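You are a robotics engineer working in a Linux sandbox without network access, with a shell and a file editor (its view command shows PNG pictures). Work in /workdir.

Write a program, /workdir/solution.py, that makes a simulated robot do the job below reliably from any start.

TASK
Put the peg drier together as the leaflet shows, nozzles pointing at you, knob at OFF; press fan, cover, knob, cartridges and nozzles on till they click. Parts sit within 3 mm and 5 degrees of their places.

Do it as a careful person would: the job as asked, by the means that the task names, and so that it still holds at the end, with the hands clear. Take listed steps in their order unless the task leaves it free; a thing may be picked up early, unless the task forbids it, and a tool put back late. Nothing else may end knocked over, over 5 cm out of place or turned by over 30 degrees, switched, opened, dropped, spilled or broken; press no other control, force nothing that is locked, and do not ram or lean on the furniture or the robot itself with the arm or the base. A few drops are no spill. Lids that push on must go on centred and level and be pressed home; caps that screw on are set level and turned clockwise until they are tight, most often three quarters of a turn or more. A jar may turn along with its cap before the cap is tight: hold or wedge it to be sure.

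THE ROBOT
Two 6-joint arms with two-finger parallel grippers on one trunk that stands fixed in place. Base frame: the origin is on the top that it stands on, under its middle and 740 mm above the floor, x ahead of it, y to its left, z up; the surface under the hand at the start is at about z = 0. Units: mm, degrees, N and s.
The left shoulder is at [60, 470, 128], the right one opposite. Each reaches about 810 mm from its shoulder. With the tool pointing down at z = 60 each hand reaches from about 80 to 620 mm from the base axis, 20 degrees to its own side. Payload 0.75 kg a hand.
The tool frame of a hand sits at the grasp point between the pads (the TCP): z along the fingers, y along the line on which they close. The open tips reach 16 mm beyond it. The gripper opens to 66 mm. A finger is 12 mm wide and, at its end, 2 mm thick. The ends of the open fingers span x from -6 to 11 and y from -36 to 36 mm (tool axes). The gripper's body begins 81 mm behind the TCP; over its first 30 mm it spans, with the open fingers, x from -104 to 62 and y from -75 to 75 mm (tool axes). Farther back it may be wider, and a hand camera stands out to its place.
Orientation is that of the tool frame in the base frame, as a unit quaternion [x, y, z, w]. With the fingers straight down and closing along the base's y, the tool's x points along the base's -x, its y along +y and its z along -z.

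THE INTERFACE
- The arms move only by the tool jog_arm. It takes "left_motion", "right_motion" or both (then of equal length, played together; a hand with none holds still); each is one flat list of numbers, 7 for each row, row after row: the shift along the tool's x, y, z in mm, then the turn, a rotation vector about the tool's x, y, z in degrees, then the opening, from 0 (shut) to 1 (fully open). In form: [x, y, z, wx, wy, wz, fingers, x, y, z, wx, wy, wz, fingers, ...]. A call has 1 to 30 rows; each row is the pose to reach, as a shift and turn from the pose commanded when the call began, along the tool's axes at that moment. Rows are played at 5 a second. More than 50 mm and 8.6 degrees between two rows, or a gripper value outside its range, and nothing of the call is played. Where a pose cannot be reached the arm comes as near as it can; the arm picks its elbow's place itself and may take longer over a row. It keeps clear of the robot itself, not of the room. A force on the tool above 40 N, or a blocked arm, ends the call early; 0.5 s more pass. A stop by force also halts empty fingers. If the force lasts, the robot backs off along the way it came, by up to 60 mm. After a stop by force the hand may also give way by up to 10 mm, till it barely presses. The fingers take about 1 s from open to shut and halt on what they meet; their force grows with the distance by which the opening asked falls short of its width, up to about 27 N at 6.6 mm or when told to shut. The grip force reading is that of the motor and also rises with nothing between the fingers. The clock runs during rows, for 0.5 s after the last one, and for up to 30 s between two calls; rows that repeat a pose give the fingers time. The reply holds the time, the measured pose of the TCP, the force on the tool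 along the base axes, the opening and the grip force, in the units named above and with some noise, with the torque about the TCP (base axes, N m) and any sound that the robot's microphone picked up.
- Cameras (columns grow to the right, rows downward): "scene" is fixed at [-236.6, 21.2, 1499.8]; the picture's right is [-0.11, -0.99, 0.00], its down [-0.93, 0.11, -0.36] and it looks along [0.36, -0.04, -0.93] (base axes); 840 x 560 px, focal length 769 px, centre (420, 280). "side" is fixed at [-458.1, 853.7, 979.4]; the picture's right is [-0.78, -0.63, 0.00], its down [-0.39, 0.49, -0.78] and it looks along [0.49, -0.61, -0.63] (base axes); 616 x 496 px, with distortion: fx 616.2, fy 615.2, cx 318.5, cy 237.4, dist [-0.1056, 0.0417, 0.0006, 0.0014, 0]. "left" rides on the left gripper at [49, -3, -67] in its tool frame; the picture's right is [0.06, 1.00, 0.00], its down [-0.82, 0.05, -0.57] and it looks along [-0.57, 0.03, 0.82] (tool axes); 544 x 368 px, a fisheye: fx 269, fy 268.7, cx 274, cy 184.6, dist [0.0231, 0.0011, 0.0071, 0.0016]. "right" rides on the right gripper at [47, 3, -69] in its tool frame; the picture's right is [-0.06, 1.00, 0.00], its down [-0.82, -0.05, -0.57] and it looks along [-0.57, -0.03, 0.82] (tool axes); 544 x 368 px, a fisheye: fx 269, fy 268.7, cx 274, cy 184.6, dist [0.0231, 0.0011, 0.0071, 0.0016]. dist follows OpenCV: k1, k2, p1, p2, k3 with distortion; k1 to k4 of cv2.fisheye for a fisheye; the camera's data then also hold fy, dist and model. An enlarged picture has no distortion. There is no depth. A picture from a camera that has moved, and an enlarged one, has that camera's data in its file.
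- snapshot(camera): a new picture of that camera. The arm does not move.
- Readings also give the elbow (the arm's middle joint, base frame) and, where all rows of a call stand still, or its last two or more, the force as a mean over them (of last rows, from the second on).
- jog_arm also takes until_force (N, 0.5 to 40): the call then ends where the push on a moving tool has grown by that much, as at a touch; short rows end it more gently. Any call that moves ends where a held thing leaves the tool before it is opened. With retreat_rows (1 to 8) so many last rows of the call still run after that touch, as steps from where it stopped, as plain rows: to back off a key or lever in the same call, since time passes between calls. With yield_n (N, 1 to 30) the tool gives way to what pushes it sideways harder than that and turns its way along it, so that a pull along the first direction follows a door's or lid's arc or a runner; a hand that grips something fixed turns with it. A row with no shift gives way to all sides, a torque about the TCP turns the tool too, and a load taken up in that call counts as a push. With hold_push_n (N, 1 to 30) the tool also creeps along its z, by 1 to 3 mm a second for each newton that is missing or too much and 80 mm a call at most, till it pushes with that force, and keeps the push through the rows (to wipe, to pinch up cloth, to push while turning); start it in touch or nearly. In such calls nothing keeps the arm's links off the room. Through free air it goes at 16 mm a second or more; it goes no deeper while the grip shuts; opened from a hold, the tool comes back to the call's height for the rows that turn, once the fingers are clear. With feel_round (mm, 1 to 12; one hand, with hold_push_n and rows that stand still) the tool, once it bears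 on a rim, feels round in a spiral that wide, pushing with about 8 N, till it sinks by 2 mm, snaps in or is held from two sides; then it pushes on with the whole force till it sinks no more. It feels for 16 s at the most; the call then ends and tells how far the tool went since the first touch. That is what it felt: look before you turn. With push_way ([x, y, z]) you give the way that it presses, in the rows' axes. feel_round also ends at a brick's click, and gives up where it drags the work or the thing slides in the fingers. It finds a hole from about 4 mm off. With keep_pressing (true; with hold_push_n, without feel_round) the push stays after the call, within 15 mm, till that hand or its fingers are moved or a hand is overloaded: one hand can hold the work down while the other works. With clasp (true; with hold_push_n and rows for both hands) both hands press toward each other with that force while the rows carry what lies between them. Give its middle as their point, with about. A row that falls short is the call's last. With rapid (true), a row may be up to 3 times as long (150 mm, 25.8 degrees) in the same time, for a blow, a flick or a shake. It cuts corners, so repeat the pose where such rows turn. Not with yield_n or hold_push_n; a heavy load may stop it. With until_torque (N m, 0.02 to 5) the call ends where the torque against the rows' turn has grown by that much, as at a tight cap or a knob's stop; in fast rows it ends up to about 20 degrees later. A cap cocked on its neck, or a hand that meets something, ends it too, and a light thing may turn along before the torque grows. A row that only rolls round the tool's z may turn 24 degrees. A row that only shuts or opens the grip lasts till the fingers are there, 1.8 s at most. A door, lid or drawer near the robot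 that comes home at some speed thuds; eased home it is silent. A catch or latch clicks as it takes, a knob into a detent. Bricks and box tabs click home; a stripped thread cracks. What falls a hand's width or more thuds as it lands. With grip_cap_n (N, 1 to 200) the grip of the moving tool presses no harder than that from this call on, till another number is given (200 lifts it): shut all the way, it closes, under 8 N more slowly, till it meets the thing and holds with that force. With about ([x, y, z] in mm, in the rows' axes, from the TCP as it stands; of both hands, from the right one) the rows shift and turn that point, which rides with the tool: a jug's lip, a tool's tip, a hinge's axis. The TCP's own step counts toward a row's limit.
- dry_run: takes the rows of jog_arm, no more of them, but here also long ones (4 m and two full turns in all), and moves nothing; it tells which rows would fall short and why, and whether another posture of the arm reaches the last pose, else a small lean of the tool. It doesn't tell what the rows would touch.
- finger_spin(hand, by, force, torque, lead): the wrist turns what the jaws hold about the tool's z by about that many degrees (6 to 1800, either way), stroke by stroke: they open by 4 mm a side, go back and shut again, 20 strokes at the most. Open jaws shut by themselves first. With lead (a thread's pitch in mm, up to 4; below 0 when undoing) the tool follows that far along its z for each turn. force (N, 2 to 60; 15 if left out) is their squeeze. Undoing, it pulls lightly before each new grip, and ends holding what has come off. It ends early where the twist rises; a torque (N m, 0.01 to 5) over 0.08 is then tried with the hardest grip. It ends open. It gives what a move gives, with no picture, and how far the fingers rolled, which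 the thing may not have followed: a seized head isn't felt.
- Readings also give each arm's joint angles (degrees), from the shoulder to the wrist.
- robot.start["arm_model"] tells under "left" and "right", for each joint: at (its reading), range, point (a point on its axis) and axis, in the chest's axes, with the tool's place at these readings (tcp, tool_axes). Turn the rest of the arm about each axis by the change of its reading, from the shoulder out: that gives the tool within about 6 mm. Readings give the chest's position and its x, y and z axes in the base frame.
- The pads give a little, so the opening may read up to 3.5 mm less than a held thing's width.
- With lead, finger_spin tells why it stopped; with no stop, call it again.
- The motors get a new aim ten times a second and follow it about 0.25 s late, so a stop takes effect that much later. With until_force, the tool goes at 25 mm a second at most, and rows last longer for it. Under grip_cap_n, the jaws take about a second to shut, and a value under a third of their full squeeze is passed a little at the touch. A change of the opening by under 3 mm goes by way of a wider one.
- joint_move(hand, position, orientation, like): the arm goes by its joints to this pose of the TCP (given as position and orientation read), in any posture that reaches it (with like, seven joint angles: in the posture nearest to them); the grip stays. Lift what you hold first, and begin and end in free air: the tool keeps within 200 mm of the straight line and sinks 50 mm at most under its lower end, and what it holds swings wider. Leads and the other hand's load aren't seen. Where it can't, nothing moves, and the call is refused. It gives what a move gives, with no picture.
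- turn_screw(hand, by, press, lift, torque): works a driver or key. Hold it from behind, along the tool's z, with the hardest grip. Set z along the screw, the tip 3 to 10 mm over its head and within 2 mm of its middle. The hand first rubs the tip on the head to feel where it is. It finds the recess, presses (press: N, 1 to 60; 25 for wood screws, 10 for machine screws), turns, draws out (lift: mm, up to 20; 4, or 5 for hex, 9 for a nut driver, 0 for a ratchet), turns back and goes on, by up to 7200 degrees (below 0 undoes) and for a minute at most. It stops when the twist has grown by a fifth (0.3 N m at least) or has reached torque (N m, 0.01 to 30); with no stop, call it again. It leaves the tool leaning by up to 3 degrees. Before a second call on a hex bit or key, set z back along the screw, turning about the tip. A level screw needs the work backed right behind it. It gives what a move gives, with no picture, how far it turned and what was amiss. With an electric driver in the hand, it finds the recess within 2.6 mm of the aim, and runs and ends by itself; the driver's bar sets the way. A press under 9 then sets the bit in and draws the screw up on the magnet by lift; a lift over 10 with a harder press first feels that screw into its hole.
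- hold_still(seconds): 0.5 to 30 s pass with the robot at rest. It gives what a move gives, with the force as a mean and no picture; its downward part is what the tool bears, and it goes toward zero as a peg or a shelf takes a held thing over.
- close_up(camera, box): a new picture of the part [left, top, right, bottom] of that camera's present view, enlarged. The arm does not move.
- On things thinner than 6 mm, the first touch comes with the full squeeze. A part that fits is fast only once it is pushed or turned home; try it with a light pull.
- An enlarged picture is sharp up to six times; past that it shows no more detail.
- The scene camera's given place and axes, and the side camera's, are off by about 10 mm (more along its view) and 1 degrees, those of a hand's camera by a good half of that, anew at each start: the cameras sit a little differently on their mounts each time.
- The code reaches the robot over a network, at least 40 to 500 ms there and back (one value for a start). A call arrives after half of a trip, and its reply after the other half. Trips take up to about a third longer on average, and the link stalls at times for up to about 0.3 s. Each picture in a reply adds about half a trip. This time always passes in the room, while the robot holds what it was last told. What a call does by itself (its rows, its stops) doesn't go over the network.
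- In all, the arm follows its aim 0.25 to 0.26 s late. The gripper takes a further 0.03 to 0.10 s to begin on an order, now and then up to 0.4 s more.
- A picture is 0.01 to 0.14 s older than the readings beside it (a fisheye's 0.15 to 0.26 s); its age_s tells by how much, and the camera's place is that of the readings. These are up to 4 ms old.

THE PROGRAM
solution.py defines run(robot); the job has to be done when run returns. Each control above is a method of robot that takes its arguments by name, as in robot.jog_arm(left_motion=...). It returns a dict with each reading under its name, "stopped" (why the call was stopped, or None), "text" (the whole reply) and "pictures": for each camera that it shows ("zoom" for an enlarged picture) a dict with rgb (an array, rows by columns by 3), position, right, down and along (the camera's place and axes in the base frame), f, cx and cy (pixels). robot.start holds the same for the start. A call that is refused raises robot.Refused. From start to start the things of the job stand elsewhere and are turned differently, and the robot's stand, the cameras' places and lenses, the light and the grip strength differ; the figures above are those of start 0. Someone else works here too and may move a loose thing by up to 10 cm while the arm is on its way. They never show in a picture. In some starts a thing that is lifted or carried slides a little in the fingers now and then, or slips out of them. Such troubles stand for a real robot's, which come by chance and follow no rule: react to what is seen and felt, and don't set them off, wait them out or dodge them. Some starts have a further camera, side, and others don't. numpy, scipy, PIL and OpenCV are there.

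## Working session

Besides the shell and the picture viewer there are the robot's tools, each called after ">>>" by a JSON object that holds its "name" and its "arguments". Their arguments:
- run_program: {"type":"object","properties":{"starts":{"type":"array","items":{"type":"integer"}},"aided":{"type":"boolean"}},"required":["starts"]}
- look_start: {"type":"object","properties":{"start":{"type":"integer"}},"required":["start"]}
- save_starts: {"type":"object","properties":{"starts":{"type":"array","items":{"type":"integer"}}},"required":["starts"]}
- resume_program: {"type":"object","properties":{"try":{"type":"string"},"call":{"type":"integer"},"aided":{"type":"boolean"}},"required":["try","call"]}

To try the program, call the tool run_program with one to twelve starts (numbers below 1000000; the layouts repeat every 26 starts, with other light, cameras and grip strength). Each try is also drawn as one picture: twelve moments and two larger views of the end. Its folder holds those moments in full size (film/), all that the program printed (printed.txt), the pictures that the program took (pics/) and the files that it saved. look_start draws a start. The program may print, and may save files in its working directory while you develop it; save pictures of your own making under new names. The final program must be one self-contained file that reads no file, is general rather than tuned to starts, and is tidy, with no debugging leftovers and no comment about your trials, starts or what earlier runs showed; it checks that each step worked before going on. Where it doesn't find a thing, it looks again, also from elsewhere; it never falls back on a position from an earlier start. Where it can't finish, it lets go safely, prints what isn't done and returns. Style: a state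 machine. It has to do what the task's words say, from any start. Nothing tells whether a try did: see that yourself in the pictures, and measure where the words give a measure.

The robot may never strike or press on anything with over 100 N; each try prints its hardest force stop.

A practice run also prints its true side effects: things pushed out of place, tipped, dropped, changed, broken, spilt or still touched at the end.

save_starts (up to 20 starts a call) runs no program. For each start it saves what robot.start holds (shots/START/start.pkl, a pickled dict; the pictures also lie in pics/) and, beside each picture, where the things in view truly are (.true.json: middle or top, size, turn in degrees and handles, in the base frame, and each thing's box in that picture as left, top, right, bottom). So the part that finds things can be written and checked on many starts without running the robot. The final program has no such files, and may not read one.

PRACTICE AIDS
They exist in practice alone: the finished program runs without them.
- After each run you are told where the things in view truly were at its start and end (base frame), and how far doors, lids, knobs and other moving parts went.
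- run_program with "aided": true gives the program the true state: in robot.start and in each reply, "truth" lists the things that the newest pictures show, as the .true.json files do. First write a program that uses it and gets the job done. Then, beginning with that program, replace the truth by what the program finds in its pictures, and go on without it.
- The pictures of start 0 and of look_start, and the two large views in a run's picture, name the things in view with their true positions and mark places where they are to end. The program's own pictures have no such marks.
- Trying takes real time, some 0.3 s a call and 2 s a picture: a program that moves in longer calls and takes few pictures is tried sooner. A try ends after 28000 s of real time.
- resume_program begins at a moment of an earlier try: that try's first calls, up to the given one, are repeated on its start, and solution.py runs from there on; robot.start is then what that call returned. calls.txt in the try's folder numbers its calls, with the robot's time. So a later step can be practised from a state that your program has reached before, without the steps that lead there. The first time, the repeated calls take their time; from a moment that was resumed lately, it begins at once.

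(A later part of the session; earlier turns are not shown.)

```bash
cd /workdir && cat src/h_job.py
```

```text
# ---------------------------------------------------------------- the job

UP = np.array([0, 0, 1.0])
MOST_SETBACKS = 40
MOST_MOVES = 90
MOST_STROKES = 8
MOST_CORRECTIONS = 2


class State(Enum):
    CALIBRATE = auto()
    SURVEY = auto()
    SEARCH = auto()
    PLAN = auto()
    TURN_BASE = auto()
    EXAMINE = auto()
    APPROACH = auto()
    DRAG = auto()
    PICK = auto()
    SET_DOWN = auto()
    LINE_UP = auto()
    ENTER = auto()
    PRESS = auto()
    CHECK = auto()
    CORRECT = auto()
    RECOVER = auto()
    LOOK_IN = auto()
    INSPECT = auto()
    GIVE_UP = auto()
    DONE = auto()


def halo(points, border):
    """The points, pushed out from their middle by a border."""
    return points + border * unit(points - (points.min(0) + points.max(0)) / 2)


def likeliest_offset(misses):
    """Where an opening most likely lies, given the offsets at which a part stood on its rim."""
    grid = np.array(list(product(np.arange(-3.6, 3.7, 0.3), repeat=2)))
    belief = np.exp(-norm(grid) / 1.1)
    for miss in misses:
        belief *= 1 - 0.92 * np.exp(-(norm(grid - miss) / 0.9) ** 4)
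    return grid[(np.exp(-(norm(grid[:, None] - grid) / 0.8) ** 2) @ belief).argmax()]


class Job:
    """The state machine: each state is the method of its name, and gives the next state."""

    def __init__(self, robot):
        self.robot, self.world = robot, World()
        self.arms = [Arm(robot, side) for side in SHOULDERS]
        self.planner = Planner(self.world, self.arms)
        self.rough_room = TRUNK + [CLUTTER]
        self.scene_error, self.dazzled = np.eye(4), white_of(robot.start["pictures"]["scene"]).max() > 225
        self.calibrated, self.troubles = False, (Setback, robot.Refused, ValueError)
        self.move, self.stroke, self.goal, self.misses = NO_MOVE, None, None, []
        self.setbacks = self.moves = self.strokes = self.searches = self.line_ups = self.checks = 0

    def run(self):
        state = State.CALIBRATE
        while state is not State.DONE:
            try:
                state = getattr(self, state.name.lower())()
            except self.troubles as trouble:
                print(f"{state.name}: {trouble}")
                self.blame(state)
                state = State.RECOVER if self.setbacks < MOST_SETBACKS else State.GIVE_UP

    def blame(self, state):
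        """Counts a setback, and makes the planner shun the pose of the hand at which it came."""
        self.setbacks += 1
        if state in (State.APPROACH, State.DRAG, State.PICK):
            self.planner.failures.append((self.move.arm, self.move.tool))
        elif state in (State.SET_DOWN, State.LINE_UP, State.ENTER, State.PRESS, State.CHECK, State.CORRECT):
            self.planner.failures.append((self.move.arm, self.tool_for(0)))

    # -------- moving and looking

    def obstacles(self, arm):
        others = [solid for other in self.arms if other is not arm for solid in other.solids()]
        return (self.rough_room or self.world.obstacles()) + others

    def travel(self, arm, joints):
        arm.travel(joints, self.obstacles(arm))

    def stow(self, but=None):
        for arm in sorted(self.arms, key=lambda arm: -arm.tool[Z, 3]):
            if arm is not but and np.abs(arm.joints - STOWED).max() > 5:
                self.travel(arm, STOWED)

    def overview(self, swung=None):
        """A view from the scene camera, with the arms stowed or with one swung in to show what it hid."""
        self.stow(but=swung)
        if swung:
            self.travel(swung, SWUNG_IN[swung.side])
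        view = scene_view(self.robot)
        view.pose, view.screens = self.scene_error @ view.pose, [solid for arm in self.arms for solid in arm.solids()]
        return view

    def hand_view(self, place, radius=230):
        """A wide view of a place on the table from the nearest hand that can be brought over it, if any."""
        for arm in sorted(self.arms, key=lambda arm: norm(place_of(arm.foot) - place)):
            self.stow(but=arm)
            postures, leans = viewpoints(arm, place, 400 - 40 * (self.searches % 3), self.obstacles(arm))
            if len(postures):
                self.travel(arm, postures[(leans + 0.1 * norm(postures - arm.joints)).argmin()])
                return arm.look(place + ring(radius))
        return None

    def seek(self, find, view, place):
        """Finds a fixture in the view or else in a hand's view of a place; gives the find and the view that had it."""
        try:
            return find(view), view
        except Setback:
            if not (view := self.hand_view(place, 400)):
                raise
        return find(view), view

    def find_room(self, view):
        """Finds the leaflet, and the table, which the walls adjoin."""
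        self.seek(self.world.find_leaflet, view, LEAFLET_AREA)
        self.seek(self.world.find_table, view, RACK_AREA)

    def further_views(self):
        """Yields views from above with each arm swung in, then from the hands' cameras all over the table."""
        world, eye = self.world, self.robot.start["pictures"]["scene"]["position"]
        if not self.dazzled:
            yield from map(self.overview, sorted(self.arms, key=lambda arm: norm(place_of(arm.foot) - eye)))
        grid = [np.array([x, y, 0.0]) for y in (-420, -140, 140, 420) for x in (130, 380, 590)]
        places = [thing.middle for thing in world.refuted[-1:]] + [place_of(world.base.pose)] + grid
        yield from filter(None, map(self.hand_view, places))

    def look(self, arm, points, subject):
        """A picture from the hand's camera, in which all things but the subject may block the sight."""
        view = arm.look(points)
        view.screens += self.world.things([subject])
        if arm.held and arm.held is not subject:
            view.screens += arm.carried.solids()
        return view

    def close_views(self, arm, thing):
        """Yields a view of a part from above and one from aside, if the arm can take them."""
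        postures = viewpoints(arm, thing.middle, 190 + thing.model.radius, self.obstacles(arm), 15)[0]
        ways, last = unit(place_of(arm.tool_at(postures) @ arm.camera) - thing.middle), UP
        for apart in (0.0, 0.6) if len(postures) else ():
            chosen = (200 * np.abs(norm(ways - last) - apart) + 0.2 * norm(postures - arm.joints)).argmin()
            self.travel(arm, postures[chosen])
            last = ways[chosen]
            yield self.look(arm, thing.middle + ring(thing.model.radius + 45), thing)

    def sight(self, arm, thing):
        """Measures a resting part with the hand's camera; forgets it if it is not there."""
        view, model = self.look(arm, halo(thing.corners, 22), thing), thing.model
        guesses = [thing.pose]
        if view.pose[Z, Z] < -0.4:
            turns = turn(Z, np.arange(-16, 17, 8.0) if model.period or not thing.upright else [0])
            guesses += search(view, model, shift(*thing.middle) @ turns @ shift(*-thing.middle) @ thing.pose, 20)[:1]
        pose, agreement = best_of(fit([view], model, guess, play_of(thing), 4, tries=6) for guess in guesses)
        if agreement < 0.7:
            crooked = fit([view], model, pose, [8, 8, 6, 6, 6, 10], 8, tries=10)
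            pose, agreement = crooked if crooked[1] > 0.85 else (pose, agreement)
        if agreement < 0.55 or likeness(view, Thing(model, pose)) < 0.4:
            self.world.forget(thing)
            raise Setback(f"the {model.name} is not where it was")
        thing.pose, thing.examined = pose, True

    def measure_held(self, arm):
        """Measures how the part sits between the fingers, searching widely if it has slid."""
        model = arm.held.model
        if arm.opening < HOLDS[model].widths.min() - 8:
            raise Setback(f"the {model.name} slipped out")
        agreement = self.fit_held(arm, 10, [(0, 0)], [1.5, 2, 1.5, 0.5, 1.2, 0.8], 4)
        if agreement < 0.8:
            grasp, slips = arm.grasp, product(range(-36, 37, 9), np.array([0, -0.1, 0.1, -0.2, 0.2]) * model.height)
            self.fit_held(arm, 35, slips, [6, 2, 6, 1, 8, 6], 8)
            better = self.fit_held(arm, 10, [(0, 0)], [3, 2, 3, 0.5, 3, 2], 4)
            arm.grasp, agreement = best_of([(grasp, agreement + 0.08), (arm.grasp, better)])
        if agreement < 0.55:
            raise Setback(f"the {model.name} does not show in the hand")

    def fit_held(self, arm, border, slips, spread, reach):
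        """Fits the held part to a new picture, starting from each slip: a turn in the pads and a slide along it."""
        view = arm.look(halo(arm.carried.corners, border))
        pad = arm.tool @ shift(z=PAD)
        guesses = [pad @ turn(Y, angle) @ inv(pad) @ arm.carried.pose @ shift(z=slide) for angle, slide in slips]
        pose, agreement = best_of(fit([view], arm.held.model, guess, spread, reach, pad, 1 + 5 // len(guesses))
                                  for guess in guesses)
        arm.grasp = inv(arm.tool) @ pose
        return agreement

    def measure_base(self, arm, point):
        """The base's pose as the hand's camera sees it round a point."""
        base, pivot = self.world.base, shift(point[X], point[Y], DECK)
        view = self.look(arm, np.vstack([carry(pivot, ring(115)), point + ring(40)]), base)
        pose, agreement = fit([view], BASE, base.pose, [3, 3, 0.4, 0.2, 0.2, 0.8], 4, pivot)
        if agreement < 0.75:
            pose, agreement = best_of([(pose, agreement + 0.1),
                                       fit([view], BASE, base.pose, [15, 15, 0.4, 0.2, 0.2, 5], 14, pivot, 15)])
        if agreement < 0.65:
            raise Setback("the base is not where it was")
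        if agreement > 0.85 or norm(motion_of(inv(base.pose) @ pose) * [1, 1, 0, 0, 0, 2]) > 4:
            base.pose = level(pose, DECK)
        return pose

    def measure_seat(self, arm, seat):
        """The base's pose, bent so that the seat's opening lies where the hand's camera sees it."""
        world = self.world
        spot = world.base.pose @ shift(*place_of(seat.pose)[:2])
        mouth = shift(z=seat.pose[Z, 3] + seat.entry) @ spot
        if seat.model not in (TUBE, NOZZLE):
            return self.measure_base(arm, place_of(mouth))
        model, guess, tilt = (COLLAR, spot, 0.1) if seat.model is TUBE else (TUBE, shift(z=-20) @ spot, 0.6)
        view = arm.look(carry(mouth, np.vstack([ring(40, 10), ring(40, -30)])))
        view.screens += arm.carried.solids() + world.beside(spot)
        pose, agreement = fit([view], model, guess, [4, 4, 0.3, tilt, tilt, 0.1], 6, mouth, 12)
        if agreement < 0.55:
            raise Setback(f"the seat for the {seat.model.name} is not where it was")
        return pose @ inv(guess) @ world.base.pose

    def askew(self, degrees):
        """Whether the base's front looks past the robot by more than this."""
        return abs(wrap(yaw_of(self.world.base.pose) - FACING)) > degrees

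    def height(self):
        """How far the held part is above its seat."""
        return self.move.arm.carried.pose[Z, 3] - self.goal[Z, 3]

    def offset(self):
        """How far the held part is beside its seat."""
        return (place_of(self.move.arm.carried.pose) - place_of(self.goal))[:2]

    def tool_for(self, height, offset=(0, 0)):
        """The tool's pose that holds the part so far above and beside its goal."""
        return shift(*offset, height) @ self.goal @ inv(self.move.arm.grasp)

    def touch_down(self, arm, height):
        """Lowers the held part in small steps till it bears on something near this height, or is well past it."""
        stalls = 0
        while self.height() > height - 5 and stalls < np.clip(2 + (self.height() - height) // 2, 2, 4):
            before = self.height()
            arm.lower(1.5)
            stalls = stalls + 1 if before - self.height() < 0.5 else 0

    def take(self):
        """Moves the open hand onto the part and shuts it."""
        arm, thing, choice, hold, tool = attrgetter("arm", "thing", "choice", "hold", "tool")(self.move)
        arm.line(tool @ shift(z=-36), 10)
        arm.home_in(tool @ shift(z=-16), PAD_POINT, tool[:3, Z], 1.0)
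        arm.ease(tool @ shift(z=-8), PAD_POINT)
        arm.ease(tool, PAD_POINT)
        arm.set_grip(0)
        if abs(arm.opening + 1.5 - hold.widths[choice[1]]) > 4:
            thing.examined = False
            raise Setback(f"the fingers did not shut on the {thing.model.name}")
        pad = shift(z=PAD)
        slip = motion_of(inv(arm.tool @ pad) @ tool @ pad) * [1, 0, 1, 0, 1, np.isfinite(hold.widths).all()]
        arm.grasp = pad @ pose_of(slip) @ inv(pad) @ inv(hold.grasps[choice])
        arm.held = self.world.in_hand = thing
        self.world.loose.remove(thing)

    def let_go(self, arm, pose):
        """Opens the hand while it bears down lightly, and draws it back from the part, which stays at the pose."""
        thing, hold = arm.held, HOLDS[arm.held.model]
        arm.press(arm.tool, place_of(arm.grasp), 3)
        arm.set_grip(hold.opening)
        self.drop_claim(arm)
        thing.pose = pose
        self.world.loose.append(thing)
        arm.line(arm.tool @ shift(z=-hold.back), 9, 0.3)

    def drop_claim(self, arm):
        arm.held, self.world.in_hand = None, None

    # -------- states: finding out

    def calibrate(self):
        """Finds the base, and corrects both arms and the scene camera by looking at it."""
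        world, sightings = self.world, []
        for arm in self.arms:
            arm.take_command()
        above = self.overview()
        seen, view = self.seek(find_base, above, BASE_AREA)
        world.base.pose = level(seen, DECK)
        view.pose = world.base.pose @ inv(seen) @ view.pose
        self.find_room(above)
        self.rough_room = TRUNK + [CLUTTER] + [solid.grown(25) for solid in world.walls() + world.leaflet.solids()]
        for arm in self.arms:
            self.stow(but=arm)
            for joints in calibration_postures(arm, place_of(world.base.pose), self.obstacles(arm)):
                self.travel(arm, joints)
                close = arm.look(world.base.corners)
                sightings += [Sighting(arm, arm.joints - arm.offsets, close)]
                sightings[-1].measure(world.base, 80)
                adjust(sightings, world.base, 0.75)
        if not reconcile(sightings, world.base):
            raise Setback("the sightings of the base do not agree")
        if view is above:
            self.scene_error = world.base.pose @ inv(seen) @ self.scene_error
        self.calibrated, self.dazzled = True, self.dazzled or view is not above
        return State.SURVEY

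    def survey(self):
        """Finds everything from above; a dazzled scene camera leaves the rack and the parts to the hands' cameras."""
        world, view = self.world, self.overview()
        self.seek(world.follow_base, view, place_of(world.base.pose))
        if self.rough_room:
            self.find_room(view)
            self.seek(world.find_rack, self.dazzled and self.hand_view(RACK_AREA) or view, RACK_AREA)
< truncated lines 312-313 >
...      arm.bounds = world.walls() + TRUNK + world.leaflet.solids()
        if not self.dazzled:
            world.review(view)
            world.find_parts(view)
        return State.SEARCH

    def search(self):
        """Looks from elsewhere for the parts that are missing; it takes weaker signs after each search in vain."""
        world, views = self.world, self.further_views()
        self.rough_room = world.obstacles() + [CLUTTER]
        while not world.complete and (view := next(views, None)):
            world.find_parts(view)
        self.searches = 0 if world.complete else self.searches + 1
        world.caution, self.rough_room = CAUTION / (1 + self.searches ** 2), None
        return State.PLAN

    def plan(self):
        """Chooses what to do next."""
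        world = self.world
        self.moves, self.line_ups, self.checks, self.misses = self.moves + 1, 0, 0, []
        step = next((step for step in world.steps if not all(seat.filled for seat in step)), None)
        if self.moves > MOST_MOVES:
            return State.GIVE_UP
        if world.in_hand:
            self.move = self.planner.put_away(self.move)
            return State.GIVE_UP if self.move is NO_MOVE else State.SET_DOWN
        collars_free = not any(thing.model is TRAY for thing in world.seated)
        if self.askew(8 if self.strokes and not world.seated else 20) and collars_free and self.strokes < MOST_STROKES:
            move, self.stroke = self.planner.next_for_base()
            if self.stroke:
                return State.TURN_BASE
            if move is NO_MOVE:
                self.strokes += 3
                world.doubt()
                raise Setback("there is no way to turn the base")
        elif step is None:
            return State.INSPECT
        else:
            move = self.planner.next_move(step)
        if move is NO_MOVE:
            self.setbacks += MOST_SETBACKS // 8
            world.doubt(step[0].model)
            raise Setback(f"no {step[0].model.name} can be brought to its place")
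        self.move = move
        self.stow(but=move.arm)
        return State.APPROACH if move.thing.upright or move.thing.examined else State.EXAMINE

    def examine(self):
        """Finds out from two sides how a part lies."""
        thing = self.move.thing
        thing.examined = True
        views = list(self.close_views(self.move.arm, thing))
        guesses = [guess.pose for view in views
                   for _, guess in self.world.explanations(view, thing.model, view.pixels(thing.middle), [])]
        if views and not confirm(views, thing, [thing.pose, *guesses]):
            self.world.forget(thing)
            raise Setback(f"the {thing.model.name} is not where it was")
        return State.PLAN

    # -------- states: handling

    def turn_base(self):
        """Grips two opposite collars and takes the base along its path, pulling the harder the more it lags."""
        (path, tools), self.strokes = self.stroke, self.strokes + 1
        self.stow(but=self.arms[0])
        for arm in self.arms:
            arm.grip = COLLAR_OPENING / FULL_OPENING
            self.travel(arm, arm.solve(tools[arm][0]))
            tool = level(self.measure_base(arm, place_of(tools[arm][1])), DECK) @ inv(path[0]) @ tools[arm][1]
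            if norm(place_of(tool) - place_of(tools[arm][1])) > 20:
                raise Setback("the base is not where it was")
            arm.line(shift(z=28) @ tool, 10)
            arm.home_in(shift(z=6) @ tool, PAD_POINT, -UP, 1.0)
            arm.ease(shift(z=3) @ tool, PAD_POINT)
            arm.ease(tool, PAD_POINT)
            arm.set_grip(0)
        grips = {arm: inv(path[0]) @ arm.tool for arm in self.arms}
        pulls = {arm: np.array([0, 0, 2.0]) for arm in self.arms}
        for pose in [*path[1:], path[-1], path[-1]]:
            if any(abs(arm.opening - 32) > 4 for arm in self.arms):
                raise Setback("the fingers are not on the collars")
            jog_together({arm: arm.drag(pose @ grips[arm], pulls[arm]) for arm in self.arms})
            self.world.base.pose = pose
            for arm in self.arms:
                pulls[arm][:2] = 0.8 * pulls[arm][:2] - 0.25 * arm.miss(pose @ grips[arm], PAD_POINT)[:2]
        for arm in self.arms:
            arm.play([arm.command_for(arm.joints, 0)])
        for arm in self.arms:
            arm.set_grip(COLLAR_OPENING)
            arm.line(shift(z=50) @ arm.tool, 8)
        return State.SURVEY

    def approach(self):
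        """Brings the open hand before the part and looks at it."""
        move, planned = self.move, self.move.thing.pose
        move.arm.grip = move.hold.opening / FULL_OPENING
        self.travel(move.arm, move.arm.solve(move.tool @ shift(z=-move.hold.back)))
        self.sight(move.arm, move.thing)
        if norm(motion_of(inv(planned) @ move.thing.pose)) > 12:
            return State.PLAN
        return State.DRAG if move.dragged else State.PICK

    def drag(self):
        """Hooks the fingers into a tray and pulls it clear of what hems it in."""
        arm, thing, tool = self.move.arm, self.move.thing, self.move.tool
        pull = place_of(self.move.goal) - place_of(thing.pose)
        arm.line(tool @ shift(z=-20), 10)
        arm.ease(tool, PAD_POINT)
        arm.line(shift(*pull + HOOK_PLAY * unit(pull)) @ tool, 5)
        thing.pose = self.move.goal
        arm.line(self.move.tool, 8)
        arm.line(self.move.tool @ shift(z=-HOOK.back), 9)
        self.sight(arm, thing)
        return State.PLAN

    def pick(self):
        """Grips the part and lifts it."""
        arm = self.move.arm
        self.take()
        arm.line(shift(z=45) @ arm.tool, 8)
        arm.clicked = False
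        return State.LINE_UP if self.move.seat else State.SET_DOWN

    def set_down(self):
        """Stands or lays the held part on the table."""
        arm, thing, self.goal = self.move.arm, self.move.thing, self.move.goal
        self.travel(arm, arm.solve(self.tool_for(40)))
        with suppress(Setback):
            self.measure_held(arm)
        arm.line(self.tool_for(14), 9)
        arm.ease(self.tool_for(5), place_of(arm.grasp))
        self.touch_down(arm, 0)
        self.let_go(arm, shift(*self.offset()) @ self.goal)
        self.sight(arm, thing)
        return State.PLAN

    def line_up(self):
        """Holds the part beside its seat and measures the one against the other."""
        arm, seat, world = self.move.arm, self.move.seat, self.world
        self.goal, self.line_ups = world.base.pose @ self.move.goal, self.line_ups + 1
        if self.line_ups > 3:
            raise Setback(f"the {seat.model.name} does not go home")
        posture, shown = self.peek(arm, seat)
        self.travel(arm, posture)
        self.measure_held(arm)
        if shown > 0.1:
            self.goal = self.measure_seat(arm, seat) @ self.move.goal
        arm.line(self.tool_for(seat.entry + 22), 10)
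        return State.ENTER

    def peek(self, arm, seat):
        """A posture over the seat, so far aside that the camera sees past the part, and the share of it that shows."""
        offsets = np.vstack([ring(distance, height, 12) for distance in (20, 35, 50, 75, 105) for height in (0, 45)])
        offsets = np.vstack([offsets, np.zeros(3)])
        tools = shift(*offsets.T) @ self.tool_for(seat.entry + 30)
        joints = arm.solve(tools)
        joints, tools, offsets = (each[slack(joints) > -2] for each in (joints, tools, offsets))
        if not len(joints):
            raise Setback(f"the {arm.side} arm cannot reach the seat")
        gaps = arm.gaps(joints, self.obstacles(arm), load=arm.load(), limit=12)
        edges = carry(self.goal, ring(16, seat.entry))
        if seat.model not in (TUBE, NOZZLE):
            edges = carry(self.world.base.pose, BASE.marks["bright"][:, :3])
            edges = edges[norm(edges - place_of(self.goal)).argsort()[:240:4]]
        in_hand = [solid.at(inv(arm.tool)) for solid in arm.fingers() + arm.carried.solids()]
        around = self.world.beside(self.goal)
        shown = np.array([arm.sees(carry(inv(tool), edges), in_hand + [solid.at(inv(tool)) for solid in around]).mean()
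                          for tool in tools])
        best = (gaps / 6 + 1.5 * np.sqrt(shown) + 6 * shown.clip(0, 0.2) - norm(offsets) / 120).argmax()
        return joints[best], shown[best]

    def enter(self):
        """Lowers the part into the seat's opening, trying beside it where it stands on the rim."""
        arm, entry, misses = self.move.arm, self.move.seat.entry, self.misses
        for _ in range(3 + self.line_ups):
            offset = likeliest_offset(misses)
            arm.ease(self.tool_for(entry + 16, offset), place_of(arm.grasp))
            if misses:
                self.measure_held(arm)
            arm.home_in(self.tool_for(entry, offset), place_of(arm.grasp), -UP, 0.35)
            if norm(self.offset() - offset) < 2.2:
                self.touch_down(arm, entry)
                if self.height() < entry - 3 or arm.clicked:
                    return State.PRESS
                misses.append(self.offset())
        arm.line(self.tool_for(entry + 30), 8)
        return State.LINE_UP

    def press(self):
        """Pushes the part down, harder where it does not give, till it clicks or is home."""
        arm, seat, force = self.move.arm, self.move.seat, 0
        offset = self.offset()
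        while force < (28 if seat.clicks else 14) and not arm.clicked:
            before = self.height()
            if force:
                arm.press(self.tool_for(before - 3.5, (offset + self.offset()) / 2), place_of(arm.grasp), force)
            else:
                arm.lower(3.5)
            if before - self.height() < 1:
                if not seat.clicks and force and self.height() < seat.slack:
                    break
                force += 5
        if not arm.clicked and self.height() > seat.slack:
            arm.line(self.tool_for(seat.entry + 30, self.offset()), 6)
            return State.LINE_UP
        return State.CHECK

    def check(self):
        """Lets go of the part and measures how it sits."""
        arm, thing, seat, home = self.move.arm, self.move.thing, self.move.seat, self.goal
        self.checks += 1
        if arm.held:
            self.let_go(arm, home)
        if seat.model in (NOZZLE, FILTER) and self.checks <= MOST_CORRECTIONS:
            self.face(arm, thing)
        view = self.look(arm, halo(thing.corners, 14), thing)
        pose, agreement = best_of(fit([view], seat.model, shift(z=height) @ home, [2, 2, 1, 2, 2, 4], 4, home, 6)
                                  for height in (0, seat.entry))
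        thing.pose = pose if agreement > 0.5 else home
        tilt = tilt_of(thing.pose)
        rise = thing.pose[Z, 3] - home[Z, 3] + 25 * np.radians(tilt)
        shows_home = (agreement > 0.5 or seat.model is FAN) and rise < seat.slack and tilt < 4.5
        if not (arm.clicked or shows_home):
            raise Setback(f"the {seat.model.name} does not sit in its place")
        twist = abs(wrap(yaw_of(thing.pose) - yaw_of(home))) * (seat.model in (KNOB, NOZZLE))
        crooked = max(twist, (tilt - 1.5) * (seat.model is NOZZLE)) > 2.5 + 20 * max(0.9 - agreement, 0)
        if self.checks <= MOST_CORRECTIONS and (crooked or seat.clicks and not arm.clicked):
            return State.CORRECT
        self.world.loose.remove(thing)
        seat.filled, arm.clicked = True, False
        return State.PLAN

    def face(self, arm, thing):
        """Moves the camera if it sees a nozzle from the side or the filter from above, where a turn hardly shows."""
        axis, bound = (X, 0.6) if thing.model is NOZZLE else (Z, 0.8)

        def blindness(tools):
            return np.abs(unit(place_of(tools @ arm.camera) - thing.middle) @ thing.pose[:3, axis]) / (1 - bound)

        if blindness(arm.tool) > bound / (1 - bound):
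            postures = viewpoints(arm, thing.middle, 170, self.obstacles(arm), 15)[0]
            if len(postures):
                costs = 130 * blindness(arm.tool_at(postures)) + norm(postures - arm.joints)
                self.travel(arm, postures[costs.argmin()])

    def correct(self):
        """Grips the seated part again, to set it straight and to press it home."""
        arm = self.move.arm
        self.travel(arm, arm.solve(self.move.tool @ shift(z=-self.move.hold.back)))
        self.take()
        arm.press(self.tool_for(self.height(), self.offset()), place_of(arm.grasp), 5)
        return State.PRESS

    # -------- states: recovering and ending

    def recover(self):
        """Takes each hand back from whatever it touches."""
        for arm in self.arms:
            arm.settle()
            if arm.held and arm.clicked and self.line_ups:
                return State.CHECK
            if arm.held and arm.opening < HOLDS[arm.held.model].widths.min() - 8:
                self.drop_claim(arm)
            if not arm.held and arm.grip == 0:
                arm.set_grip(max(arm.opening + 15, COLLAR_OPENING))
            if not self.rough_room:
                arm.back_off(self.obstacles(arm))
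        if self.checks and self.move.arm.clicked:
            return State.CHECK
        if self.move.seat and not self.move.seat.filled and self.world.lost(self.move.thing):
            return State.LOOK_IN
        return State.SURVEY if self.calibrated else State.CALIBRATE

    def look_in(self):
        """Looks whether a lost part has dropped into the seat that it was meant for, straight or tipped."""
        arm, seat = self.move.arm, self.move.seat
        thing, self.move, self.checks = self.world.at_seat(seat), NO_MOVE, 0
        self.stow(but=arm)
        views = list(self.close_views(arm, thing))
        tips = pose_of([(0, 0, 0, x, y, 0) for x, y in ((0, 0), (22, 0), (-22, 0), (0, 22), (0, -22))])
        guesses = [thing.pose @ shift(z=height) @ tip for height in np.linspace(0, seat.entry, 4) for tip in tips]
        if not (views and confirm(views, thing, guesses)):
            return State.SURVEY
        self.world.loose.append(thing)
        return State.PLAN

    def inspect(self):
        """Takes the hands clear."""
        self.stow()
        print("Not done: turning the drier to the robot" if self.askew(20) else "The drier is put together.")
        return State.DONE

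    def give_up(self):
        """Sets down what is held, takes the hands clear and tells what is not done."""
        for action in (self.recover, self.free_hand, self.stow):
            with suppress(*self.troubles):
                action()
        left = [seat.model.name for seat in self.world.seats if not seat.filled]
        print("Not done:", ", ".join(left) or "turning the drier to the robot")
        return State.DONE

    def free_hand(self):
        if self.world.in_hand:
            self.move = self.planner.put_away(self.move)
            if self.move is not NO_MOVE:
                self.set_down()


def run(robot):
    Job(robot).run()
```

```bash
cd /workdir && cat src/e_survey.py; grep -n "TRAY" src/b_models.py; cat runs/036_start388/printed.txt | tail -40
```

```text
# ---------------------------------------------------------------- finding things

TRUNK = [lathe((30, 0), (30, 620)), block((-200, 60), (-105, 105), (590, 760))]
FEET = [lathe((58, 0), (58, 30))] + [
    solid.at(shift(x, y)) for x, y, _ in SHOULDERS.values()
    for solid in (lathe((105, 0), (105, 22)), lathe((80, 0), (80, 175)), block((-200, 0), (-50, 50), (0, 75)))]
GUARDS = [lathe((112, 0), (113, 88)).at(shift(x, y)) for x, y, _ in SHOULDERS.values()]
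FLOOR = block((-900, 1500), (-1200, 1500), (-60, -2))
WALLS = [block((400, 900), (-1200, 1500), (0, 1500)), block((-1200, 900), (-1000, -600), (0, 1500)),
         block((-900, 900), (640, 1500), (0, 300))]
CLUTTER = block((-300, 900), (-900, 1500), (-60, 170))
BASE_AREA, LEAFLET_AREA, RACK_AREA = np.array([(320, 0, DECK), (520, 0, 0), (400, -320, 0)], float)
LEAST_MERIT = 0.45
CAUTION = 0.15
SEARCH_ROUNDS = [("teal", [COVER, TRAY], True), ("green", [CARTRIDGE], True), ("red", [FAN], True),
                 ("orange", [KNOB, NOZZLE], True), ("any", [FILTER, TUBE], False), ("ochre", [FILTER], True),
                 ("any", [FILTER, TUBE], True)]


def find_fixture(view, model, place, yaws, radius):
    """The pose of a large thing that stands within a radius of the place, turned by one of the angles."""
    shrink = min(1.0, view.scale_at(view.point_at(view.size / 2, 0)) / 2.4)
    coarse = view.part(np.array([(0, 0), view.size]), 0, shrink)
    guesses = search(view, model, shift(*place) @ turn(Z, yaws), radius, view.screens)[:4]
    guesses += search(view, model, shift(*place_of(guesses[0])) @ turn(Z, yaws), 25, view.screens)[:2]
    for spread, tries, least in (([10, 10, 0.3, 0.2, 0.2, 2], 2, 0.35), ([20, 20, 20, 4, 4, 4], 6, 0.5)):
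        fits = [fit([coarse], model, guess, spread, 8, tries=tries) for guess in guesses]
        pose, agreement = max(fits, key=lambda found: found[1] * len(match_edges(coarse, model, found[0], 1.0)))
        if agreement > least:
            return level(pose, place[Z])
    raise Setback(f"the {model.name} was not found")


def find_base(view):
    """The base's pose as the view shows it; the white labels round the knob's pin tell its front."""
    guess = find_fixture(view, BASE, BASE_AREA, np.arange(0, 180, 3.0), 300)
    spots = np.vstack([LABELS + step for step in product(range(-6, 7, 2), range(-4, 5, 2), [0])])
    guess = max(guess @ turn(Z, np.array([0, 180])),
                key=lambda pose: sample(view.channel("bright"), view.pixels(carry(pose, spots))[None]).mean())
    return fit([view], BASE, guess, [10, 10, 20, 0.3, 0.3, 3], 4)[0]


def clues(view, shade):
    """The pixels that may belong to a part which shows in this shade; of the ochre pleats only a strip may show."""
    if shade == "ochre":
        return cv2.dilate(np.uint8(view.channel(shade) > 0.15), np.ones((7, 7))) > 0
    if shade in HUES:
        return view.channel(shade) > 0.15
    slope = norm(np.dstack(np.gradient(view.channel("bright"))))
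    return cv2.morphologyEx(np.uint8(slope > 0.03), cv2.MORPH_CLOSE, np.ones((9, 9))) & view.known > 0


def likeness(view, thing):
    """How far the picture shows a part's outline, and its colour within, from 0 to 1."""
    points = outline(view, thing.model, thing.pose)[0]
    inside = view.silhouette(thing.solids()) & (view.known > 0)
    if not (len(points) and inside.any()):
        return 0.0
    shown = np.mean(view.shows(points) & ~view.hidden(points, view.screens, 1.5))
    if thing.model.shade in HUES:
        coloured = clues(view, thing.model.shade)[inside]
    else:
        coloured = (view.rgb[inside].mean(1) > 0.6) == (thing.model is TUBE)
    return np.sqrt(shown) * min(1.0, coloured.mean() / 0.6)


def play_of(thing, rise=1.5):
    """How far a resting part may be off a guess, along and about upright axes."""
    if thing.upright:
        return [8, 8, rise, 0.4, 0.4, 10 if thing.model.period else 0.1]
    return [8, 8, rise, 4, 4, 10]


def squared(model, pose):
    """The pose of a round part that lies or leans, spun so that its y axis is level."""
    if model.period or tilt_of(pose) < 10:
        return pose
    return pose @ turn(Z, np.degrees(np.arctan2(-pose[Z, Y], -pose[Z, X])))


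def confirm(views, thing, guesses):
    """Fits a part to close views, starting from each of the poses; gives whether it shows in them."""
    pose, agreement = best_of(fit(views, thing.model, guess, [8, 8, 6, 6, 6, 10], 4, tries=2) for guess in guesses)
    if agreement * max(likeness(view, Thing(thing.model, pose)) for view in views) < LEAST_MERIT:
        return False
    thing.pose, thing.examined = squared(thing.model, pose), True
    return True


class World:
    """What stands where."""

    def __init__(self):
        self.table, self.leaflet, self.rack, self.base = (Thing(model, None) for model in (TABLE, LEAFLET, RACK, BASE))
        self.steps, self.loose, self.refuted, self.in_hand = leaflet_steps(), [], [], None
        self.seats, self.caution = [seat for step in self.steps for seat in step], CAUTION

    def at_seat(self, seat):
        return Thing(seat.model, self.base.pose @ seat.pose)

    @property
    def seated(self):
        return [self.at_seat(seat) for seat in self.seats if seat.filled]

    def beside(self, pose):
        """The solids of the parts that are seated elsewhere than over this pose."""
        return solids_of(thing for thing in self.seated if norm((thing.middle - place_of(pose))[:2]) > 55)

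    def missing(self, model):
        wanted = sum(seat.model is model and not seat.filled for seat in self.seats)
        return wanted - sum(thing.model is model for thing in filter(None, [*self.loose, self.in_hand]))

    @property
    def complete(self):
        return all(self.missing(model) <= 0 for model in HOLDS)

    def lost(self, thing):
        return thing not in [*self.loose, self.in_hand] and self.missing(thing.model) > 0

    def forget(self, thing):
        self.loose.remove(thing)
        self.refuted.append(thing)

    def doubt(self, *models):
        """Forgets the loose parts of these kinds or on the base, and those of their colours, which may be mixed up."""
        doubted = [thing for thing in self.loose if thing.model in models or self.floor_at(thing.middle) >= DECK]
        shades = {model.shade for model in models} | {thing.model.shade for thing in doubted}
        self.refuted += doubted
        self.loose = [thing for thing in self.loose if thing.model.shade not in shades]

    def walls(self):
        return [wall.at(self.table.pose) for wall in WALLS]

    def fixtures(self):
        return self.walls() + TRUNK + FEET + solids_of([self.leaflet, self.rack])

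    def things(self, without=()):
        return solids_of(thing for thing in [self.base] + self.loose + self.seated if thing not in without)

    def obstacles(self, without=()):
        """All that an arm must keep clear of; the robot refuses to take a hand into the guards round its feet."""
        return [FLOOR] + GUARDS + self.fixtures() + self.things(without)

    def find_leaflet(self, view):
        self.leaflet.pose = find_fixture(view, LEAFLET, LEAFLET_AREA, np.arange(-120, -59, 2.0), 200)

    def find_table(self, view):
        screened = View(view.rgb, view.f, view.centre, view.pose, view.screens + self.leaflet.solids() + FEET)
        self.table.pose = find_fixture(screened, TABLE, (320, -20, 0), np.arange(-3, 3.1, 0.5), 80)

    def find_rack(self, view):
        self.rack.pose = find_fixture(view, RACK, RACK_AREA, np.arange(0, 360, 4.0), 200)

    def follow_base(self, view):
        """Finds the base anew unless it still stands where it stood."""
        pose, agreement = self.fit_base(view, self.base.pose)
        if agreement < 0.85:
            found = level(find_base(view), DECK)
            if self.seated and found[:3, X] @ self.base.pose[:3, X] < 0:
                found = found @ turn(Z, 180)
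            pose, agreement = best_of([(pose, agreement), self.fit_base(view, found)])
        if norm(motion_of(inv(self.base.pose) @ pose)) > 3:
            self.base.pose = level(pose, DECK)

    def fit_base(self, view, guess):
        arms = view.screens
        view.screens = arms + solids_of(Thing(seat.model, guess @ seat.pose) for seat in self.seats if seat.filled)
        found = fit([view], BASE, guess, [5, 5, 0.3, 0.1, 0.1, 2], 5)
        view.screens = arms
        return found

    def review(self, view):
        """Keeps the loose parts that the view hides, and those that it shows where a hand's camera saw them."""
        arms, kept = view.screens, []
        for thing in self.loose:
            view.screens = arms + TRUNK + self.leaflet.solids() + FEET + self.things([thing, self.base])
            near = view.part(view.pixels(thing.corners).clip(0, view.size), 30)
            points = carry(thing.pose, thing.model.beads[:, :3])
            pose, agreement = fit([near], thing.model, thing.pose, [4, 4, 0.3, 0.3, 0.3, 2], 6)
            hidden = np.mean(near.hidden(points, near.screens, 10) | ~near.shows(points)) > 0.5
            if hidden or thing.examined and agreement * likeness(near, Thing(thing.model, pose)) > 0.4:
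                kept.append(thing)
        self.loose, view.screens = kept, arms

    def floor_at(self, place, model=None):
        """The height of what a part would stand on there; tubes stand in the holes of the rack's ledge."""
        trays = solids_of(thing for thing in self.seated if thing.model is TRAY)
        tops = [solid for solid in self.rack.solids()[:1 if model is TUBE else 2] + self.base.solids()[:1] + trays
                if solid.heights(np.append(place[:2], solid.high[Z] - 3)).max() < 0]
        return max([solid.high[Z] for solid in tops], default=0.0)

    def onto_floor(self, view, model, pose):
        """The pose slid along the line of sight till the part rests on what is under it."""
        middle, corners = carry(pose, [model.middle])[0], carry(pose, model.corners)
        lowest = corners[:, Z].min()
        foot = corners[corners[:, Z] < lowest + 3].mean(0)
        for floor in (DECK + TRAY.height, DECK, 32, 8, 0):
            slide = view.point_at(view.pixels(middle), floor + middle[Z] - lowest) - middle
            if floor == 0 or abs(self.floor_at(foot + slide, model) - floor) < 3:
                return shift(*slide) @ pose

    def explanations(self, view, model, pixel, blanks):
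        """Yields the ways in which a part of this kind could rest at the pixel, each after its merit."""
        for index, rest in enumerate(model.rests):
            turns = turn(Z, np.arange(0, 360 if index else model.period + 1e-6, np.clip(500 / model.radius, 6, 15)))
            place = view.point_at(pixel, carry(rest, [model.middle])[0, Z])
            for guess in search(view, model, shift(*place[:2]) @ turns @ rest, model.radius + 8, blanks)[:3]:
                thing = Thing(model, search(view, model, self.onto_floor(view, model, guess)[None], 12, blanks)[0])
                near = view.part(view.pixels(thing.corners).clip(0, view.size), 30, 0.75)
                thing.pose, agreement = fit([near], model, thing.pose, play_of(thing, 6), 3, tries=2)
                merit = agreement * likeness(near, thing) * (1 if index == 0 else 0.9 if model.height > 35 else 0.6)
                thing.pose = squared(model, self.onto_floor(view, model, thing.pose))
                doubts = sum(other.model is model and norm(other.middle - thing.middle) < 12 for other in self.refuted)
                yield merit * (1 - 1.7 * self.caution) ** doubts, thing

    def best_explanation(self, view, model, pixel, blanks):
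        """Marks the merit down for look-alikes: straight edges pass for a lying tube, the empty well for a filter."""
        merit, thing = max(self.explanations(view, model, pixel, blanks), key=itemgetter(0))
        in_well = norm(carry(inv(self.base.pose), [thing.middle])[0, :2] - WELL) < 25 and not self.seats[0].filled
        suspicion = 1 + 3 * in_well if model is FILTER else model is TUBE and not thing.upright
        return merit - self.caution * suspicion, thing

    def find_parts(self, view):
        """Looks for the parts that are not yet accounted for, and adds them to the loose ones."""
        room = view.silhouette([block((-390, 390), (-588, 588), (-1, 0)).at(self.table.pose)])
        for shade, kinds, anywhere in SEARCH_ROUNDS:
            wanted = [model for model in kinds for _ in range(self.missing(model))]
            backdrop = self.leaflet.solids() + view.screens + FEET * (shade == "any")
            backdrop += [] if anywhere else solids_of([self.base, self.rack])
            finds = self.patches(view, wanted, clues(view, shade) & room, backdrop) if wanted else []
            merits = np.array([[find[model][0] for model in wanted] for find in finds]).reshape(len(finds), len(wanted))
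            for row, column in zip(*linear_sum_assignment(merits, maximize=True)):
                if merits[row, column] > LEAST_MERIT:
                    self.loose.append(finds[row][wanted[column]][1])

    def patches(self, view, wanted, mask, backdrop):
        """For each patch of the mask that may be one of the wanted parts, its best explanation as each kind."""
        scale, arms = view.scale_at(view.point_at(view.size / 2, 0)), view.screens
        known = solids_of(self.loose + [thing for thing in self.seated if thing.model is not TRAY or TRAY in wanted])
        mask, finds, sure = mask & ~view.silhouette(backdrop + known, 5 / scale), [], 0
        for _ in range(16):
            _, density, _, pixel = cv2.minMaxLoc(cv2.blur(np.float32(mask), (int(16 / scale) | 1,) * 2))
            if density < 0.3 or sure == len(wanted):
                break
            view.screens = arms + known
            find = {model: self.best_explanation(view, model, pixel, known) for model in dict.fromkeys(wanted)}
            merit, thing = max(find.values(), key=itemgetter(0))
            if merit > LEAST_MERIT:
                finds, known, sure = finds + [find], known + thing.solids(), sure + (merit > 0.6)
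                mask &= ~view.silhouette(thing.solids(), 6 / scale)
            else:
                mask &= cv2.circle(np.ones(mask.shape, np.uint8), pixel, int(22 / scale), 0, -1) > 0
        view.screens = arms
        return finds
127:TRAY = Model("tray", "teal", [block((-29, 29), (-85, 85), (0, 16))], 180,
187:            [Seat(TRAY, shift(x), 7, False) for x in (-120, 120)],
TURN_BASE: stopped in row 3 (right hand): the held thing left the tool; the commanded pose is now the measured one
CHECK: the tray does not sit in its place
PLAN: no tray can be brought to its place
PLAN: no tray can be brought to its place
PLAN: no tray can be brought to its place
PLAN: no tray can be brought to its place
PLAN: no tray can be brought to its place
PLAN: no tray can be brought to its place
PLAN: no tray can be brought to its place
Not done: tray, tube, tube, tube, tube, nozzle, nozzle, nozzle, nozzle
```

```bash
cd /workdir && sed -n 60,200p src/b_models.py; time python dev/y6.py 2>&1 | tail -30
```

```text
def nozzle_model():
    """A cup that tapers along a curve to a mouth, which looks along -y."""
    ahead, heights, leans, radii = np.array([(-0.4, 28.1, -1, 15.65), (0.9, 38.7, 11, 15.75), (3.15, 46.15, 18, 15.65),
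                                             (7.5, 54.7, 24, 15), (13, 61.25, 42.5, 14.3), (19.8, 68.2, 42.5, 13.2),
                                             (30.15, 76.05, 51.6, 11.8)]).T
    poses = shift(0, -ahead, heights) @ turn(X, leans)
    rings = [carry(pose, ring(radius, count=24)) for pose, radius in zip(poses, radii)]
    solids = [lathe((16.62, 0), (16.62, 29.8))] + [Solid(np.vstack(pair)) for pair in zip(rings, rings[1:])]
    return Model("nozzle", "orange", solids, lies=[(11, 90), (169, 90), (270, 105)],
                 bright=[posed(poses[-1], circle(0, 0, 0.1, 8.87, -1))])


DECK = 62.0
SOCKETS = [(-120, 50), (-120, -50), (120, 50), (120, -50)]
BAYS = [(-58.1, -4.5), (58.1, -4.5)]
WELL, PIN = (0, 45), (0, -52)
LABELS = np.array([(-30.5, -52, 0), (30.5, -52, 0), (0, -82.5, 0), (0, -21, 0)])


def base_model():
    """The base, with its origin on the deck and its front toward -y."""
    far, near = (0.2, 1), (-1, -0.25)
    solids = [block((-160, 160), (-95, 95), (-DECK, 0)), lathe((3, 0), (3, 10)).at(shift(*PIN))]
    edges = [rectangle(0, 0, 0, 160, 95, -1, (0.02, 1), 6), circle(*WELL, 0, 26.2, -1, far)]
    for x, y in SOCKETS:
        solids += [lathe((16.5, 0), (16.5, 7)).at(shift(x, y))]
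        edges += [circle(x, y, 7, 16.5, 1, far), circle(x, y, 7, 13.3, -1, (-0.3, 1)), circle(x, y, 0, 16.5, -1, near)]
    for x, y in BAYS:
        solids += [block((x - 12, x + 12), (y - 18.5, y + 18.5), (0, 14))]
        edges += [rectangle(x, y, 14, 12, 18.5, 1, far, 4), rectangle(x, y, 14, 9.5, 15.5, -1, far, 4),
                  rectangle(x, y, 0, 12, 18.5, -1, near, 4)]
    return Model("base", None, solids, bright=edges)


def leaflet_model():
    """The leaflet on its wedge, with its origin under its lower edge."""
    face = shift(z=1) @ turn(X, 60)
    wedge = Solid([(x, y, z) for x in (-212, 212) for y, z in ((0, 0), (152, 265), (190, 265), (190, 0))])
    cells = np.array([(x, 184.5, 0) for x in range(-95, 200, 8)])
    prints = [rectangle(101, 45.5, 0, 57.5, 34.3, -1, spacing=5), mark(cells, np.tile([0, 1, 0], (len(cells), 1)))]
    return Model("leaflet", None, [wedge], any=[posed(face, rectangle(0, 152, 0, 211.5, 152, spacing=12))],
                 bright=[posed(face, marks) for marks in prints])


def rack_model():
    places = (-90, -30, 30, 90)
    solids = [block((-120, 120), (-70, 73), (0, 8)), block((-120, 120), (13, 73), (8, 32))]
    solids += [lathe((11.5, 8), (11.5, 24)).at(shift(x, -40)) for x in places]
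    return Model("rack", "wood", solids, bright=[circle(x, 43, 32, 14, -1) for x in places])


TABLE = Model("table", None, [block((-400, 400), (-600, 600), (-40, 0))],
              bright=[rectangle(0, 0, 0, 400, 600, spacing=12)])
LEAFLET, RACK, BASE = leaflet_model(), rack_model(), base_model()
COLLAR = Model("collar", None, [lathe((16.5, 0), (16.5, 7))], 0, teal=[circle(0, 0, 7, 16.5, -1, (0.15, 1))],
               bright=[circle(0, 0, 7, 13.3, -1, (-0.3, 1))])
FAN = Model("fan", "red", [lathe((21, 0), (21, 2.4)), lathe((6.9, 2.4), (6.9, 31), (6.2, 32))], 0, [(0, 116)])
FILTER = Model("filter", "any", [lathe((25.5, 0), (25.5, 26))], 0, [(0, 90)],
               bright=[circle(0, 0, 24.8, 10.9), circle(0, 0, 26, 25.5, -1)])
COVER = Model("cover", "teal", [lathe((29.55, 0), (29.55, 23.7), (28.6, 24.6))], 0, [(0, 90)],
              bright=[circle(0, 0, 25, r + 1.15 * way, -way) for r in (6.9, 11.9, 16.9, 21.9) for way in (-1, 1)])
CARTRIDGE = Model("cartridge", "green", [rounded_block(9.05, 15.05, 40, 0.6)], 180, [(0, 90), (90, 90)],
                  bright=[posed(turn(Z, side) @ turn(X, 90), rectangle(0, z, 9, 10.5, 1.05, -1, (-0.7, 0.7)))
                          for side in (90, 270) for z in (21.3, 25.7, 30.0, 34.4)])
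KNOB = Model("knob", "orange", [lathe((16.25, 0), (16.4, 16), (15.6, 19), (14.2, 20))], 360, [(0, 90)],
             orange=[rectangle(0, 8.3, 20, 1.65, 6.3, -1, spacing=0.8)])
TRAY = Model("tray", "teal", [block((-29, 29), (-85, 85), (0, 16))], 180,
             teal=[circle(0, y, 2, 17.5, -1) for y in (-50, 50)])
TUBE = Model("tube", "any", [lathe((12, 0), (13, 1.5), (13, 27)), lathe((21, 27), (21, 30)),
                             lathe((15.05, 30), (15.05, 145)), lathe((13.05, 145), (13.05, 160.2), (11, 162.5))],
             0, [(0, 93)], [(0, 65), (0, 115)], bright=[circle(0, 0, 163, 9.4, -1)])
NOZZLE = nozzle_model()


@dataclass(eq=False)
class Thing:
    model: Model
    pose: np.ndarray
    examined: bool = False

    def solids(self):
        return [solid.at(self.pose) for solid in self.model.solids]

    @property
    def middle(self):
        return carry(self.pose, [self.model.middle])[0]

    @property
    def upright(self):
        return tilt_of(self.pose) < 10

    @property
    def corners(self):
        return carry(self.pose, self.model.corners)

    def gap(self, solids):
        """The room between the thing and the solids, up to 40 mm; `pose` may hold several poses."""
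        return clearance(carry(self.pose, self.model.beads[:, :3]), self.model.beads[:, 3], solids, 40)


def solids_of(things):
    return [solid for thing in things for solid in thing.solids()]


@dataclass(eq=False)
class Seat:
    """A part's place on the base; `entry` is how far above it the part first meets something."""
    model: Model
    pose: np.ndarray
    entry: float
    clicks: bool
    filled: bool = False

    @property
    def slack(self):
        """The height up to which a part that goes no deeper counts as home."""
        return min(0.6 * self.entry, 8)


def leaflet_steps():
    """The seats in the leaflet's order, grouped into steps within which the order is free."""
    return [[Seat(FAN, shift(*WELL, -20), 12.5, True)],
            [Seat(FILTER, shift(*WELL, -7), 6, False)],
            [Seat(COVER, shift(*WELL), 19, True)],
            [Seat(CARTRIDGE, shift(*bay), 14, True) for bay in BAYS],
            [Seat(KNOB, shift(*PIN), 10, True)],
            [Seat(TRAY, shift(x), 7, False) for x in (-120, 120)],
            [Seat(TUBE, shift(*socket, -20), 27, False) for socket in SOCKETS],
            [Seat(NOZZLE, shift(*socket, 125), 18, True) for socket in SOCKETS]]
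base [0. 0. 0. 0. 0. 0.]
678 [('tray', array([-3.21,  2.18,  0.07, -0.  ,  0.12, -0.43]))] inf None None table
   expl 0.78 [ -3.26   1.96   0.09   0.2    0.03 179.56]
   expl 0.79 [ -3.21   2.14   0.09   0.2    0.03 179.57]
   expl 0.79 [ -3.24   2.07   0.09   0.21   0.03 179.58]
base [0. 0. 0. 0. 0. 0.]
703 [('tray', array([-3.06,  2.12,  0.05,  0.  ,  0.09, -0.4 ]))] inf None None table
   expl 0.78 [ -3.28   2.02   0.09   0.21   0.03 179.55]
   expl 0.79 [ -3.24   2.22   0.09   0.21   0.03 179.56]
   expl 0.8 [ -3.1    1.96   0.05   0.16  -0.   179.62]
base fit 0.8934426229508197
base fit 0.9841269841269841
True [-1.44  0.62  7.69  1.01 -2.89 -0.11] lowest 66.7 [np.float64(0.7), np.float64(inf)]
True [-0.65  0.21  7.16  0.71 -9.83 -0.23] lowest 63.1 [np.float64(2.3), np.float64(inf)]
True [ -0.2    0.31   3.57  -0.99 -18.08   0.15] lowest 55.1 [np.float64(inf), np.float64(inf)]
real	0m24.383s
user	0m31.267s
sys	0m0.572s
```

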